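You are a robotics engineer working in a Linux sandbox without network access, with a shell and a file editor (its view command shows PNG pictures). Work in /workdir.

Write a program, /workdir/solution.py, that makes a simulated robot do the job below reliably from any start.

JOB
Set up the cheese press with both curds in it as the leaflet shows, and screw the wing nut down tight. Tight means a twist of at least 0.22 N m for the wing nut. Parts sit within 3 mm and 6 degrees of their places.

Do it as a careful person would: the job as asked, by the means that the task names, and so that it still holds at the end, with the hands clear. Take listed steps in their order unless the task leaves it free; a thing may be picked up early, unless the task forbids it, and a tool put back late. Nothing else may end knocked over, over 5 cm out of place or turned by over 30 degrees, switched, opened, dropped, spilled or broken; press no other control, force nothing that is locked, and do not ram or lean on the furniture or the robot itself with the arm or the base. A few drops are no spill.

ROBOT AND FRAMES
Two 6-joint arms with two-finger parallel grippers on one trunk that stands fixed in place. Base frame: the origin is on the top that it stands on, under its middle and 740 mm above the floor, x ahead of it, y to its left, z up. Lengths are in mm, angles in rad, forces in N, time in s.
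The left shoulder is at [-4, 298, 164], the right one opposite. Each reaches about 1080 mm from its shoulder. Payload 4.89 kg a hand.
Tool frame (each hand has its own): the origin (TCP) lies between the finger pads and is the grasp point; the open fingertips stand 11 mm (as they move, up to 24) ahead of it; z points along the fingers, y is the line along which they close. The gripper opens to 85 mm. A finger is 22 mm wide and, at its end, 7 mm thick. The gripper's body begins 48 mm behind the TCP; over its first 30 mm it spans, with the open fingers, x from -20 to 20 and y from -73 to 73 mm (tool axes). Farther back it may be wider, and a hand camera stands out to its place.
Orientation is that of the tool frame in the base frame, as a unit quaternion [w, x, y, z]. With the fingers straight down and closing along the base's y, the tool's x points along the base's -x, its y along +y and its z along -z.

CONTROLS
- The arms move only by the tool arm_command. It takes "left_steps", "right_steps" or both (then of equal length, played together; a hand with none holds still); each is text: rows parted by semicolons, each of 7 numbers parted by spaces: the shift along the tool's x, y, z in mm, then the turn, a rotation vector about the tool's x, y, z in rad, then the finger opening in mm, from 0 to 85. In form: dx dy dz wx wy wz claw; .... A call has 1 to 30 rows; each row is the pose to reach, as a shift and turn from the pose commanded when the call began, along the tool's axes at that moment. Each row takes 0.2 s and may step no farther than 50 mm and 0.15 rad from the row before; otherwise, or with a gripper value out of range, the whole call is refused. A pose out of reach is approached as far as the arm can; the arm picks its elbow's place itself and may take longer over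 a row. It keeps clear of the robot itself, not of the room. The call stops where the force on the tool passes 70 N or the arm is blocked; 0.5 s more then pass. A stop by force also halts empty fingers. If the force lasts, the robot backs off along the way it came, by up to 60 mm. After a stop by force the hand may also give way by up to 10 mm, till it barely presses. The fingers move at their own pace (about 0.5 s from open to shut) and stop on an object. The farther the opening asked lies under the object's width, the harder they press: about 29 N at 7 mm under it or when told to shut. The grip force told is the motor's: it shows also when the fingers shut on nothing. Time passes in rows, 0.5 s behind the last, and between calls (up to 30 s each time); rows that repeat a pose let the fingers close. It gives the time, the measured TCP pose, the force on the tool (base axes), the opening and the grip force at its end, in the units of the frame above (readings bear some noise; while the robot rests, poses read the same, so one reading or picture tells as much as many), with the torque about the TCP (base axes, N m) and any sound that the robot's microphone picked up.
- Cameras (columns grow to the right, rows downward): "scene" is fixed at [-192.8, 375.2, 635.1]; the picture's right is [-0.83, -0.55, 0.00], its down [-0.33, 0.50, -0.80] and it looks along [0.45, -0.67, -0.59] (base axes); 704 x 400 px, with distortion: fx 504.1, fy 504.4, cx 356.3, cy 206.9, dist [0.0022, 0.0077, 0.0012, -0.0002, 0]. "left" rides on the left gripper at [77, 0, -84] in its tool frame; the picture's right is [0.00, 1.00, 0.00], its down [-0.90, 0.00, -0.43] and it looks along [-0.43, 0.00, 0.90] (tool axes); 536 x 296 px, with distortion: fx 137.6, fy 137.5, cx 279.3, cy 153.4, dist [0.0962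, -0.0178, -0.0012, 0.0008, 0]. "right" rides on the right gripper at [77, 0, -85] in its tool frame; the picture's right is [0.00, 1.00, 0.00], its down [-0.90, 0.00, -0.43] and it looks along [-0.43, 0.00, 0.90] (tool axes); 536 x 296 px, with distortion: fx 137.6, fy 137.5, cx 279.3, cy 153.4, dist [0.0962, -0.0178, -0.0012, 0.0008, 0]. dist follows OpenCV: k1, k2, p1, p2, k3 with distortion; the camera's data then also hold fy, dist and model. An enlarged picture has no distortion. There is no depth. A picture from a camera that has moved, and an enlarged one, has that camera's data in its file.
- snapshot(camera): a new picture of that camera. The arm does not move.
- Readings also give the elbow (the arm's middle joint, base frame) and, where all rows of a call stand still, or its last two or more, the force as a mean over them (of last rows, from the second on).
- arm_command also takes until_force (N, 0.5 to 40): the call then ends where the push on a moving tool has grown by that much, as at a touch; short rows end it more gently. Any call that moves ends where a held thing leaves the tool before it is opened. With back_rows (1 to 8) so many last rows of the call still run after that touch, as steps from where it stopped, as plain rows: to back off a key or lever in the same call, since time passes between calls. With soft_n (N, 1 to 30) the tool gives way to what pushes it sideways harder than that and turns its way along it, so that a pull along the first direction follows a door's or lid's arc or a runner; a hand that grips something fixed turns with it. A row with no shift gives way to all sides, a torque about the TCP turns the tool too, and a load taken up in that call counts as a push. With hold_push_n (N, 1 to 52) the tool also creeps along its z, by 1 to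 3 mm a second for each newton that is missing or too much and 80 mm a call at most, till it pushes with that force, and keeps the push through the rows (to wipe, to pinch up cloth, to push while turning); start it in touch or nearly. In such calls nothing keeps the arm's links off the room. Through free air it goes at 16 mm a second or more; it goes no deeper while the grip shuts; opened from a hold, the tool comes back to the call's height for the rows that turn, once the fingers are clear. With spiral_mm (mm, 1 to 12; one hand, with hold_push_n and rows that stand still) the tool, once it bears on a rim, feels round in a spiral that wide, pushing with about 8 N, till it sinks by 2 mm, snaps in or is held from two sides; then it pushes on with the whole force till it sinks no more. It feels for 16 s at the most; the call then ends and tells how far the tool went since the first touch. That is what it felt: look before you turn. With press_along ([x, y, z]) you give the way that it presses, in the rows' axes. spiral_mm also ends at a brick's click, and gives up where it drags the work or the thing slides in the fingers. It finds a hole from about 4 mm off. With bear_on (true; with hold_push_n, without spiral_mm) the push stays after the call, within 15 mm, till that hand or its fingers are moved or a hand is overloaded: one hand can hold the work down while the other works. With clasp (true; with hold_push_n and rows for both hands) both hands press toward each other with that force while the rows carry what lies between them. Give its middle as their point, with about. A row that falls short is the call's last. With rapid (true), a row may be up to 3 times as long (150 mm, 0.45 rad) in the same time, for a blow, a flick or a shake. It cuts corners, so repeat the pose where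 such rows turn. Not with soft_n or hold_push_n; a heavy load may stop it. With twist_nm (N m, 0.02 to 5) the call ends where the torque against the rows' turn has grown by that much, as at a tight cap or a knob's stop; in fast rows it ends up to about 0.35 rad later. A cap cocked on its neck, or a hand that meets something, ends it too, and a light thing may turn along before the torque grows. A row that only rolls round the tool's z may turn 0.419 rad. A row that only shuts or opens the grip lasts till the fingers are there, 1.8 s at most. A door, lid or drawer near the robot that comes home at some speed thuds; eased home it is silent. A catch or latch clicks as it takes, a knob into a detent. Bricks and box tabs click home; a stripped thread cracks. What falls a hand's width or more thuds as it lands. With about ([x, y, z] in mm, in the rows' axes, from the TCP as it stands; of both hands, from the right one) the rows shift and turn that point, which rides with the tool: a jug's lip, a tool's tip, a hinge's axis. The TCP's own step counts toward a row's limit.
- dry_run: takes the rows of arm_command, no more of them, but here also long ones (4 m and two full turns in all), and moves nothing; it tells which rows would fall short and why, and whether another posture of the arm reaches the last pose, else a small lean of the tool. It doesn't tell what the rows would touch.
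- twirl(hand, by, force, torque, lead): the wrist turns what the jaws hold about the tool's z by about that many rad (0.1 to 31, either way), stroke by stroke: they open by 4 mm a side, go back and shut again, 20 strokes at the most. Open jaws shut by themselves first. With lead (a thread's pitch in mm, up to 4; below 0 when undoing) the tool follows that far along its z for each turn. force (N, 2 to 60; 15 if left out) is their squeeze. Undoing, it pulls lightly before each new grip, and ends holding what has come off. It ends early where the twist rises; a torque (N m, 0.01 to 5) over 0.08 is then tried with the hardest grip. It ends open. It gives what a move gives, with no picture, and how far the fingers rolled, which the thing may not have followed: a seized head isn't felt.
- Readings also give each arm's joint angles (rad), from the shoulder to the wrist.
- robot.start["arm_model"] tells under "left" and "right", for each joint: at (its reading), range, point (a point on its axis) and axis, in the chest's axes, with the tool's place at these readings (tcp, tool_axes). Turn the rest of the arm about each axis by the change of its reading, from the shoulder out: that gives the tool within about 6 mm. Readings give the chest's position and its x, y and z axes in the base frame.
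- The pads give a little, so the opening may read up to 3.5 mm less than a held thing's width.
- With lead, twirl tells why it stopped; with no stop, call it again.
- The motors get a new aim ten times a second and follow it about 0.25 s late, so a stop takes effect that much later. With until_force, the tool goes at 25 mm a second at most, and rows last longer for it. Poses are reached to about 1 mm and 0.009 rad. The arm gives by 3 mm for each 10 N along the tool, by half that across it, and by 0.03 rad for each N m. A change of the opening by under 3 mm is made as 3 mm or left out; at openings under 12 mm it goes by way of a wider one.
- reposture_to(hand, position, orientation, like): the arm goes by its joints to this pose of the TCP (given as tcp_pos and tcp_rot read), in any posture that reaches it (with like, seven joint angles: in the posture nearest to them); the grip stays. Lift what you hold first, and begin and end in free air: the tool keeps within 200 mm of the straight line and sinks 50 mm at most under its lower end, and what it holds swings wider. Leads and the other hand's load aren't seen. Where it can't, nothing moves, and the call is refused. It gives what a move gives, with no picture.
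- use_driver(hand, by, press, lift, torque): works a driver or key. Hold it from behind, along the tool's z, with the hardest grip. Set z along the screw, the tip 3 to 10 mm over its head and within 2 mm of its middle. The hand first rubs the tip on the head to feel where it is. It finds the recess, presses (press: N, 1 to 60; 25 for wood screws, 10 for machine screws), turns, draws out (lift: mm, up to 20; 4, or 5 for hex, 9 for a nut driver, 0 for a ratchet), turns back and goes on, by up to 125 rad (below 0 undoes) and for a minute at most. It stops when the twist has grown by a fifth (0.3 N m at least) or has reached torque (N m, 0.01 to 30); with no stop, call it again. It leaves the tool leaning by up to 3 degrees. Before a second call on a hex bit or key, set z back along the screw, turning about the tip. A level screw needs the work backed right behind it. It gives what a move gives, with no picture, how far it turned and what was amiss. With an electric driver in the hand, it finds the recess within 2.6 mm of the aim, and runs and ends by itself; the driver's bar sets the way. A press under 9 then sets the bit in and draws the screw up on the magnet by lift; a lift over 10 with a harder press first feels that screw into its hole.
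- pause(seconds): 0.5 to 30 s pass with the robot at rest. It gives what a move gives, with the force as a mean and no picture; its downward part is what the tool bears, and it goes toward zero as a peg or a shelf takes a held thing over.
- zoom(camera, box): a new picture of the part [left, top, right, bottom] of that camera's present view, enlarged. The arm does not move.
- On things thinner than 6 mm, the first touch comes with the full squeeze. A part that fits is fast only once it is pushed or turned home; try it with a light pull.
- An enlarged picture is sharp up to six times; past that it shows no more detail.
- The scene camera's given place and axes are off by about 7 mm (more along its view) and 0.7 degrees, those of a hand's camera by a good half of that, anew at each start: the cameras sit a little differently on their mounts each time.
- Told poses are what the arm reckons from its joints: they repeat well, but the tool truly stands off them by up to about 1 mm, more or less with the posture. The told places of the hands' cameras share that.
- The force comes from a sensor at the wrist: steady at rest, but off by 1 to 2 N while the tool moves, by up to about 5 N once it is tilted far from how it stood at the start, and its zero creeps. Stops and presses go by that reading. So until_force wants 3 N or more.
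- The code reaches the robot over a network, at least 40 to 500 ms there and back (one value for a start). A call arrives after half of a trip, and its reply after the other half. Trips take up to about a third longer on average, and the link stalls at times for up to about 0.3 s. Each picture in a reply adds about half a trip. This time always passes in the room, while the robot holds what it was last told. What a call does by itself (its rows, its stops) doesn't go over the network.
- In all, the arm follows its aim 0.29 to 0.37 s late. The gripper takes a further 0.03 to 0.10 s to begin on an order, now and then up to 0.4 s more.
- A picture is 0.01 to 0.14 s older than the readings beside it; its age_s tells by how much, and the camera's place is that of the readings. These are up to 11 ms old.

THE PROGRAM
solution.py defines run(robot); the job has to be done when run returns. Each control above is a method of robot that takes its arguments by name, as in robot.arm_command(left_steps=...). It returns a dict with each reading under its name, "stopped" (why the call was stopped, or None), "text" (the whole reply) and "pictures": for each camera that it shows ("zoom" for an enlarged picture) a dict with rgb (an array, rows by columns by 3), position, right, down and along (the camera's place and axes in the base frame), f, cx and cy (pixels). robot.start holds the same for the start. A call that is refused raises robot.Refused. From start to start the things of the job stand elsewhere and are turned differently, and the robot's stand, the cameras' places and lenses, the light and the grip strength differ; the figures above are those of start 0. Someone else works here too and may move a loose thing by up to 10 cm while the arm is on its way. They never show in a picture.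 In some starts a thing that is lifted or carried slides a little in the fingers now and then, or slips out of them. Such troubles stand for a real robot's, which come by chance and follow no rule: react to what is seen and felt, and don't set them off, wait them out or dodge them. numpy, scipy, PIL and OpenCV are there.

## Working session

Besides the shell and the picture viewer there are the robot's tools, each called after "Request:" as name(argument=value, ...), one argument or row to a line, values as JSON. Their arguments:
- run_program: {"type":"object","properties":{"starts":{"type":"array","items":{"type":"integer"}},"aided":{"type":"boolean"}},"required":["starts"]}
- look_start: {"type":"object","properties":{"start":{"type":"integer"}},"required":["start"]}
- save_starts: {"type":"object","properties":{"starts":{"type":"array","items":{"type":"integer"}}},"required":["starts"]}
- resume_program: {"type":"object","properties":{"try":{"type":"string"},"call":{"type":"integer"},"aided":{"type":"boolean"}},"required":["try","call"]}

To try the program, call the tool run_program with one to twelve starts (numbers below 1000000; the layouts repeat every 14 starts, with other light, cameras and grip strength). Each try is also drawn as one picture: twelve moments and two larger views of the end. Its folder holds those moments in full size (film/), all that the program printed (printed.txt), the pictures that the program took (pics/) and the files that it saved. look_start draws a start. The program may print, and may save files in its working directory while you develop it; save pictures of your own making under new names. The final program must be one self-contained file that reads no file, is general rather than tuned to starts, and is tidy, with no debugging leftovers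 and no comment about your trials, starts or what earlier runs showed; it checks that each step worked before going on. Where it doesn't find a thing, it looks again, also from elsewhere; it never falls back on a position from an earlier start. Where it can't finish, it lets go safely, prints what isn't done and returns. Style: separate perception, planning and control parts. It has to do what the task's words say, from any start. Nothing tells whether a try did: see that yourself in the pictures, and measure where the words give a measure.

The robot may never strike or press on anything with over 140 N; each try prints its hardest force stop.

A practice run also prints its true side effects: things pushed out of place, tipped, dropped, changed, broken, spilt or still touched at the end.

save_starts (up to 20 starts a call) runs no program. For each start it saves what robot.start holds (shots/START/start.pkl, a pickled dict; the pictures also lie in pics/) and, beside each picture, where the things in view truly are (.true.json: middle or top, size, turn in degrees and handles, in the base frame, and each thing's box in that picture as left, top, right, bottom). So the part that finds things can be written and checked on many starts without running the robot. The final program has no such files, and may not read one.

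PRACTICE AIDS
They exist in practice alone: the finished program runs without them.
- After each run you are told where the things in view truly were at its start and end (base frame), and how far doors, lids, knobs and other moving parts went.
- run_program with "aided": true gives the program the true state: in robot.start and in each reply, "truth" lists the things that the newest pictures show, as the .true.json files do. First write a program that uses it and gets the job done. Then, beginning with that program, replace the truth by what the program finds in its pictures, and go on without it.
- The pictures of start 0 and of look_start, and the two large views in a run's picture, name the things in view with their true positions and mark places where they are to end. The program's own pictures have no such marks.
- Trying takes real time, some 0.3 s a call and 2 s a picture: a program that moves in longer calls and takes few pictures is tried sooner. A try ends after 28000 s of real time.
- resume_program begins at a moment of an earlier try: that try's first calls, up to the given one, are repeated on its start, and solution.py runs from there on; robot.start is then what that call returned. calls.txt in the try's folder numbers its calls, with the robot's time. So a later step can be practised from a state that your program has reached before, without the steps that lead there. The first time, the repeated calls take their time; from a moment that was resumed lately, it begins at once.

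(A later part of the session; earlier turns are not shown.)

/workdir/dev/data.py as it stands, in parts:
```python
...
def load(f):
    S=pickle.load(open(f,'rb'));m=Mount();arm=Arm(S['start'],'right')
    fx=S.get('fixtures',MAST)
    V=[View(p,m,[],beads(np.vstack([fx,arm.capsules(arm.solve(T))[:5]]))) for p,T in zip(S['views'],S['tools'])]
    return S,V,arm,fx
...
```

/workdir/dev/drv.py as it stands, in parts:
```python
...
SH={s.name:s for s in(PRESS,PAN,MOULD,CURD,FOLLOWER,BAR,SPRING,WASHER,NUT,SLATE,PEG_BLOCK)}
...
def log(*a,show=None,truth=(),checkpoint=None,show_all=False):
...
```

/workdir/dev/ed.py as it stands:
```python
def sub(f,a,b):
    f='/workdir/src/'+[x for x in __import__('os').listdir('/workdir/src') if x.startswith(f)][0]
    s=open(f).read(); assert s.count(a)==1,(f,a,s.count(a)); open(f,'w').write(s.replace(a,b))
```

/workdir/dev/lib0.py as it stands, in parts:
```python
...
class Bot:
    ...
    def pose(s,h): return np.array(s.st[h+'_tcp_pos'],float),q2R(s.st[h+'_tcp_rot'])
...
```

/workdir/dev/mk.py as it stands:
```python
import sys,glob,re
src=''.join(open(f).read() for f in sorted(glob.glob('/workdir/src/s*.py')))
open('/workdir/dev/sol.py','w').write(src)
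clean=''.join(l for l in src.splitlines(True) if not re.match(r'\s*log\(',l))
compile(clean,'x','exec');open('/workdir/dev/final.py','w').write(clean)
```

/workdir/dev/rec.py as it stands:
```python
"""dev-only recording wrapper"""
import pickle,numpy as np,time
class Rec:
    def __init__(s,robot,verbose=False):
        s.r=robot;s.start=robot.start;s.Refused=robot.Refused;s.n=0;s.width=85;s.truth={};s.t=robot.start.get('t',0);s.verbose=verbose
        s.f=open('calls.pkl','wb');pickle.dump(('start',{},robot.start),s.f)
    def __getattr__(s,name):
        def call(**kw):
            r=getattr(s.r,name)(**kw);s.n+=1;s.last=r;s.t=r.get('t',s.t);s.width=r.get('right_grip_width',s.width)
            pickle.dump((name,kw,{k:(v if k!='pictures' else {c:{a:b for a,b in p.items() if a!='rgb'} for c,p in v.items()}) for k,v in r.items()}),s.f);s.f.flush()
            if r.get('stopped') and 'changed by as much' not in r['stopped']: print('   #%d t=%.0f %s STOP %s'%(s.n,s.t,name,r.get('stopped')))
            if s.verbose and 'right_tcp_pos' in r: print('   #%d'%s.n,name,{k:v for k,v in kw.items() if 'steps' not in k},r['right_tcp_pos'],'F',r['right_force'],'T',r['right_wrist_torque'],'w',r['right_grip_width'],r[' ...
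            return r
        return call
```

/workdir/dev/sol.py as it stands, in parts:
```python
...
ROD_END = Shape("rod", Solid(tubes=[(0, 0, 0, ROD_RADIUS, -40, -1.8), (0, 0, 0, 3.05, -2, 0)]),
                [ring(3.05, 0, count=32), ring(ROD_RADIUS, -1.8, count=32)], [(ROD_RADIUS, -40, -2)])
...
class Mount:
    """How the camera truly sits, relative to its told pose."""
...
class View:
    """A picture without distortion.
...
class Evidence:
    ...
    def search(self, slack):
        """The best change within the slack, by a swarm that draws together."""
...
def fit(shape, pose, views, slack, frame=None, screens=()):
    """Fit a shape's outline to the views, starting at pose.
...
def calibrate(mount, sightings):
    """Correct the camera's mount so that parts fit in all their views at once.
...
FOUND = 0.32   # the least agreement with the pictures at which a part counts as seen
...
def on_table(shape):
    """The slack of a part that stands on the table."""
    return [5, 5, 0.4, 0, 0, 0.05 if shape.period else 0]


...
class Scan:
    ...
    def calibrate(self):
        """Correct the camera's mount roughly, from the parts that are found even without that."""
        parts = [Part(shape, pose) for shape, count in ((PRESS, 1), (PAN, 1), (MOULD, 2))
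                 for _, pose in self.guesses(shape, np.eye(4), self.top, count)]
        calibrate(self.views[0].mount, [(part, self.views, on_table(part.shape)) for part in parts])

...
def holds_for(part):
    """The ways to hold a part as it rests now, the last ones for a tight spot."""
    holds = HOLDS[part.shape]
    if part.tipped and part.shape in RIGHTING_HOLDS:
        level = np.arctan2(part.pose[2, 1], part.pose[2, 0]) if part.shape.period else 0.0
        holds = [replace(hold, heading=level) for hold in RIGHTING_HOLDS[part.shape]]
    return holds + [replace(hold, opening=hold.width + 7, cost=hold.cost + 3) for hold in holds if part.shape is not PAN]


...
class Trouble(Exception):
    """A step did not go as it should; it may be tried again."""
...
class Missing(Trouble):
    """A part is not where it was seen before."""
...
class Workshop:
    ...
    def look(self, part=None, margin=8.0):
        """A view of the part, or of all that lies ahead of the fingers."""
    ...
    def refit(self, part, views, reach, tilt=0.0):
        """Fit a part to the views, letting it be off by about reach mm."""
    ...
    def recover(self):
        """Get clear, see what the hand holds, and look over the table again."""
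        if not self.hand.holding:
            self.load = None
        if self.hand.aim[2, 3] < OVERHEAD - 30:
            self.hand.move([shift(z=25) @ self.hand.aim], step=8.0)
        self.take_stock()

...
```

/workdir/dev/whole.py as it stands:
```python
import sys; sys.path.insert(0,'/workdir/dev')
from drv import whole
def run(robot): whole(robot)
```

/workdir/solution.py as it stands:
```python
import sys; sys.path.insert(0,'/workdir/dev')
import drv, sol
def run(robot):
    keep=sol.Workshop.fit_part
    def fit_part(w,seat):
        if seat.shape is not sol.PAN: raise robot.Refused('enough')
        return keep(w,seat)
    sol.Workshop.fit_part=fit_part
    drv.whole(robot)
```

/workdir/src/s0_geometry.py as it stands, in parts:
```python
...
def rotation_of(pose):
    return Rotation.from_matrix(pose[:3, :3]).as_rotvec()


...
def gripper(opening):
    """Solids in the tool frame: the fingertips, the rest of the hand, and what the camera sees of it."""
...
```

```bash
cd /workdir; grep -v "^   t=\|find \|stock" runs/039_start87/log.txt | head -8 | cut -c1-200; echo; grep -v "^   t=\|find \|stock" runs/038_start87/log.txt | head -8 | cut -c1-200; grep "find press" runs/039_start87/log.txt | head -2; ls runs/039_start87 | head -20; for s in 92 74; do echo == $s; grep -v "^   t=\|find \|stock" runs/039_start$s/log.txt | sed 's/Hold(//; s/opening=//; s/width=//' | tail -n +7 | cut -c1-150; done
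```

```text
[#33] refit rod 1 [ 1.07 -0.03  0.2 ] 0.00 0.00 0.62
[#35] refit rod 1 [ 0.03  0.88 -0.08] 0.00 0.00 0.29
[#35] trouble
[#66] refit rod 1 [ 1.24 -0.07  0.1 ] 0.00 0.00 0.60
[#68] refit rod 1 [ 1.08 -0.61  0.6 ] 0.00 0.00 0.29
[#68] trouble
[#99] refit rod 1 [ 1.56 -0.1   0.05] 0.00 0.00 0.61
[#101] refit rod 1 [ 0.97 -0.32  0.52] 0.00 0.00 0.29

[#33] refit rod 1 [1.53 0.1  0.06] 0.00 0.00 0.62
[#35] refit rod 1 [ 0.31  1.06 -0.03] 0.00 0.00 0.31
[#35] trouble
[#66] refit rod 1 [ 1.34 -0.3   0.08] 0.00 0.00 0.62
[#68] refit rod 1 [ 0.05  1.07 -0.38] 0.00 0.00 0.33
[#70] refit rod 1 [0.36 0.12 0.3 ] 0.00 0.00 0.63
[#72] refit rod 1 [-1.49 -0.46  0.41] 0.00 0.00 0.65
[#74] refit rod 1 [-0.92 -2.29  0.17] 0.00 0.00 0.69
[#31] find press 0.55@[340, -194, 90] 0.30@[343, -165, 90] 0.28@[337, -222, 90]
[#64] find press 0.54@[340, -194, 90] 0.54@[340, -194, 90] 0.53@[340, -194, 90] 0.53@[340, -194, 90]
calls.pkl
calls.txt
film
film.png
log.txt
pics
printed.txt
solution.py
state_031_stock.pkl
state_035_trouble.pkl
state_064_stock.pkl
state_068_trouble.pkl
state_097_stock.pkl
state_101_trouble.pkl
state_130_stock.pkl
state_134_trouble.pkl
state_163_stock.pkl
state_167_trouble.pkl
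state_196_stock.pkl
state_200_trouble.pkl
== 92
[#43] mount [1.68 0.37 0.62] [-8.19 -3.91  4.39] 0.67 6 [ 402.09 -208.8   179.94] [ 402.5  -208.52    0.22]
[#43] grasp whey pan 2, 15, point=(13.6, 41, 12.4), bite=2.4, cost=0, aside=0.0, heading=0.0, roll=0.006) 14.32 2.37 True
[#47] refit whey pan 2 [-0.1   0.04 -1.63] 0.35 0.00 0.70
[#51] held [0.59 0.67 0.8 ] [ 1.09  0.91 -0.17] 0.71
[#51] load whey pan [0.59 0.6  0.55] [ 1.09  0.91 -0.17] 0.27 0.71 0.71
[#53] held [0.29 0.76 2.04] [ 1.67 -0.71 -0.15] 0.70
[#53] load whey pan [0.39 0.52 2.08] [ 1.67 -0.71 -0.15] 0.27 0.70 0.70
[#57] refit rod 2 [-0.7   0.01 -0.73] 0.00 0.00 0.73
[#58] refit press base 1 [ 0.1   0.54 -0.76] 0.05 0.00 0.73
[#60] held [-1.14  0.49  0.74] [ 0.72 -0.44 -0.08] 0.66
[#60] load whey pan [-1.08  0.39  0.76] [ 0.72 -0.44 -0.08] 0.27 0.66 0.66
[#64] lowered False [ 0.58  0.13 -2.59] [-0.7  0.  -1.5]
[#70] refit whey pan 2 [-0.2   0.91 -1.93] -0.05 0.32 0.65
[#70] confirm [-0.21  0.87 -1.93] True
[#70] built whey pan
== 74
[#43] mount [-1.16 -2.07 -0.24] [-2.9  -2.83  1.36] 0.67 6 [ 399.05 -381.87  179.  ] [ 399.24 -381.41   -0.19]
[#43] grasp whey pan 2, 15, point=(-13.6, -41, 12.4), bite=2.4, cost=0, aside=0.0, heading=0.0, roll=0.006) 14.32 3.13 True
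[#47] refit whey pan 2 [-0.31  0.2  -1.15] -0.08 0.00 0.67
[#51] held [-1.34 -0.35  0.61] [-0.23  0.16  0.09] 0.69
[#51] load whey pan [-0.67 -0.64 -0.29] [-0.23  0.16  0.09] 1.18 0.69 0.69
[#53] held [ 0.11 -0.3   0.83] [-1.03  0.01 -0.1 ] 0.71
[#53] load whey pan [ 0.11 -0.16  0.84] [-1.03  0.01 -0.1 ] 1.18 0.71 0.71
[#58] refit rod 2 [-0.47 -0.01 -0.65] 0.00 0.00 0.68
[#59] refit press base 1 [ 0.22  0.05 -0.45] -0.08 0.00 0.68
[#61] held [ 0.2  -0.27  0.83] [-0.83  0.35 -0.15] 0.64
[#61] load whey pan [ 0.15 -0.15  0.85] [-0.83  0.35 -0.15] 1.18 0.64 0.64
[#65] lowered False [ 0.07 -0.18 -0.16] [-0.9  0.1  0.7]
[#71] refit whey pan 2 [ 1.01 -0.38 -0.89] -0.09 0.09 0.65
[#71] confirm [ 1.   -0.39 -0.89] True
[#71] built whey pan
```

```bash
cd /workdir/dev; python3 - <<'E'
import cv2,numpy as np
d='../runs/039_start87/'
cv2.imwrite('out.png',np.hstack([cv2.resize(cv2.imread(d+f),(900,494)) for f in('v033_refit_rod.jpg','v035_refit_rod.jpg')]))
E
cat > w6.py <<'E'
import glob,re,collections,numpy as np
Q=collections.defaultdict(list)
for d in sorted(glob.glob('../runs/03[0-8]_*')):
    try: L=open(d+'/log.txt').read().split('\n')
    except Exception: continue
    for l in L:
        m=re.match(r'\[#(\d+)\] refit (.*?) (\d) \[.*\] \S+ \S+ (\S+)$',l)
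        if m: Q[m[2],m[3]].append((float(m[4]),d[-11:]+'#'+m[1]))
for k,v in sorted(Q.items()):
    v.sort();print(k,len(v),np.percentile([q for q,_ in v],[2,10,50]).round(2),[x for x in v if x[0]<.42][:9])
E
python3 w6.py
```

```text
('cheese mould', '2') 331 [0.44 0.49 0.71] [(0.03, '/034_start3#237'), (0.08, '031_start80#178'), (0.36, '038_start87#133'), (0.37, '031_start78#74'), (0.38, '031_start77#120')]
('crossbar', '2') 40 [0.73 0.74 0.82] []
('curd', '2') 211 [0.02 0.4  0.75] [(0.0, '031_start72#164'), (0.01, '031_start79#123'), (0.02, '/034_start5#105'), (0.02, '/034_start5#320'), (0.02, '/034_start5#363'), (0.02, '/034_start5#406'), (0.03, '/034_start5#148'), (0.03, '/034_start5#277'), (0.04, '/034_start5#191')]
('follower', '2') 136 [0.   0.09 0.64] [(0.0, '/034_start3#379'), (0.0, '038_start87#718'), (0.0, '038_start89#562'), (0.0, '038_start89#566'), (0.0, '038_start90#494'), (0.0, '038_start90#669'), (0.0, '038_start91#419'), (0.0, '038_start93#547'), (0.0, '038_start93#551')]
('press base', '1') 46 [0.51 0.58 0.67] []
('rod', '1') 196 [0.34 0.52 0.68] [(0.13, '031_start73#35'), (0.31, '038_start87#35'), (0.33, '/034_start3#35'), (0.33, '038_start87#68'), (0.34, '/037_start3#35')]
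('rod', '2') 120 [0.47 0.55 0.68] [(0.1, '038_start88#802')]
('spring', '2') 47 [0.44 0.63 0.72] []
('washer', '2') 46 [0.66 0.7  0.77] []
('whey pan', '2') 98 [0.6  0.63 0.69] []
('wing nut', '1') 203 [0.54 0.58 0.64] []
('wing nut', '2') 134 [0.16 0.57 0.66] [(0.01, '038_start88#582'), (0.01, '038_start88#684'), (0.14, '/034_start2#111'), (0.17, '038_start87#480'), (0.22, '/034_start2#364'), (0.22, '038_start88#627'), (0.23, '/034_start2#271')]
```

View /workdir/dev/out.png

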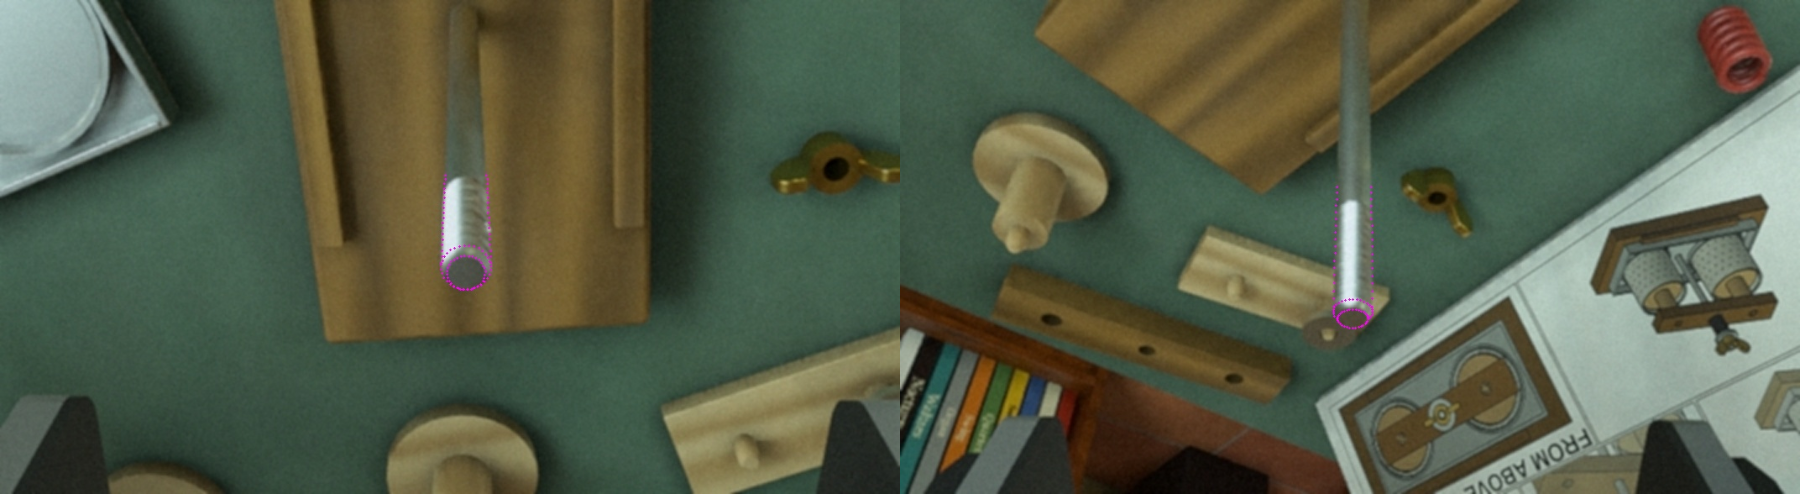

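```bash
cd /workdir/dev; grep -h "find press" ../runs/031_start73/log.txt | head -2 | cut -c1-60; grep -h "\] mount" ../runs/03[0-9]*/log.txt | sed 's/.*mount \[[^]]*\] \[[^]]*\] //' | cut -d' ' -f1,2 | sort | uniq -c | tr '\n' ';'; echo; cat > w7.py <<'E'
from drv import *
import glob,re,collections
Q=collections.defaultdict(list)
for d in sorted(glob.glob('../runs/038_*'))+sorted(glob.glob('../runs/03[47]_*')):
    L=open(d+'/log.txt').read().split('\n')
    for k,l in enumerate(L):
        m=re.match(r'\[#(\d+)\] refit (.*?) 2 \[.*\] \S+ \S+ (\S+)$',l)
        if not m or not re.search(r'\] (grasp|aside PUSH)',L[k-1]): continue
        try: _,name,pose,err,vs=pickle.load(open('%s/v%03d_refit_%s.pkl'%(d,int(m[1]),m[2].split()[-1]),'rb'))
        except Exception: continue
        V=[View(p,Mount(err),[(gripper(round(w))[2],s[0])]) for p,s,w in vs]
        q=[fit(SH[name],pose,[v],[.5,.5,.5,0,0,0])[1] for v in V]
        Q[name].append((round(q[1],2),round(q[0],2),float(m[3]),d[-7:]+'#'+m[1]))
for k,v in Q.items():
    v=sorted(x for x in v if x[2]>=.32);print(k,len(v),v[:5])
E
OMP_NUM_THREADS=1 timeout 560 python3 w7.py
```

```text
[#31] find press 0.60@[341, -195, 90] 0.32@[345, -162, 90] 0
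[#64] find press 0.58@[317, -145, 90] 0.31@[320, -110, 90] 0
      3 0.63 6;      1 0.65 6;      3 0.66 6;      6 0.67 6;      5 0.68 6;      6 0.69 6;      3 0.70 6;      5 0.71 6;      2 0.72 6;
whey pan 15 [(0.6, 0.64, 0.62, 'start87#80'), (0.63, 0.63, 0.62, 'start88#47'), (0.64, 0.63, 0.63, 'start88#103'), (0.66, 0.64, 0.64, 'start88#63'), (0.66, 0.66, 0.65, 'start89#47')]
cheese mould 30 [(0.01, 0.71, 0.36, 'start87#133'), (0.68, 0.65, 0.65, '_start3#94'), (0.68, 0.7, 0.64, 'start88#156'), (0.7, 0.68, 0.69, 'start93#98'), (0.72, 0.72, 0.7, 'start91#99')]
curd 39 [(0.02, 0.78, 0.4, 'start95#142'), (0.63, 0.74, 0.7, '_start3#243'), (0.7, 0.74, 0.71, '_start5#397'), (0.71, 0.74, 0.69, '_start5#225'), (0.72, 0.73, 0.72, '_start5#311')]
follower 34 [(0.0, 0.57, 0.56, '_start3#413'), (0.0, 0.63, 0.61, '_start3#372'), (0.0, 0.64, 0.61, '_start3#417'), (0.0, 0.69, 0.35, 'start88#265'), (0.5, 0.57, 0.54, 'start87#289')]
crossbar 11 [(0.83, 0.78, 0.81, 'start87#345'), (0.83, 0.81, 0.82, 'start95#329'), (0.85, 0.82, 0.83, 'start88#354'), (0.87, 0.82, 0.84, 'start96#272'), (0.88, 0.84, 0.86, 'start93#245')]
spring 14 [(0.71, 0.57, 0.65, 'start94#276'), (0.73, 0.76, 0.73, 'start88#381'), (0.75, 0.58, 0.66, '_start6#131'), (0.75, 0.72, 0.71, 'start86#266'), (0.76, 0.69, 0.68, 'start87#373')]
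washer 13 [(0.62, 0.69, 0.65, 'start87#399'), (0.65, 0.74, 0.69, 'start93#300'), (0.7, 0.77, 0.71, 'start96#325'), (0.71, 0.73, 0.72, 'start95#394'), (0.71, 0.75, 0.71, 'start86#292')]
wing nut 47 [(0.52, 0.64, 0.58, 'start88#617'), (0.55, 0.52, 0.53, 'start88#746'), (0.55, 0.62, 0.57, 'start88#731'), (0.56, 0.56, 0.56, 'start88#742'), (0.57, 0.54, 0.55, 'start88#661')]
```

```bash
cd /workdir/dev; cat > e41.py <<'E'
from ed import sub
sub('s4','''        tip, close = self.rod_end, []
''','''        tip, looks = self.rod_end, []
''')
sub('s4','''                close.append(self.look(tip, 15))
                self.refit(self.rod_end, close[-1:], 2.5)
        large''','''                looks.append(self.look(tip, 15))
        close = [view for view in looks if fit(ROD_END, tip.pose, [view], [2.5, 2.5, 1.5, 0, 0, 0])[1] > FOUND]
        if len(close) < 3:
            raise Missing(tip)
        large''')
sub('s4','''        quality = calibrate(self.mount, [*sightings, (tip, close, on_table(ROD_END))])
        log("mount", self.mount.error[:3, 3], rotation_of(self.mount.error) * 1000, quality, len(close), tip.pose[:3, 3], self.press.pose[:3, 3])
''','''        if calibrate(self.mount, [*sightings, (tip, close, on_table(ROD_END))]) < FOUND:
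            raise Trouble("the pictures don't agree with each other")
        log("mount", self.mount.error[:3, 3], rotation_of(self.mount.error) * 1000, len(close), tip.pose[:3, 3], self.press.pose[:3, 3])
        if looks[-1] not in close:   # the press may have been moved meanwhile
            self.recover()
''')
sub('s4','''        if quality < FOUND:
            raise Missing(part)
        part.pose''','''        at_first = fit(shape, pose, views[:1], [0.5, 0.5, 0.5, 0, 0, 0], screens=screens)[1]
        if quality < FOUND or (part in self.loose and quality < 0.65 * at_first):   # it was moved between the views
            raise Missing(part)
        part.pose''')
E
python3 e41.py && python3 mk.py; cp whole.py ../solution.py
```

```text
(no output)
```

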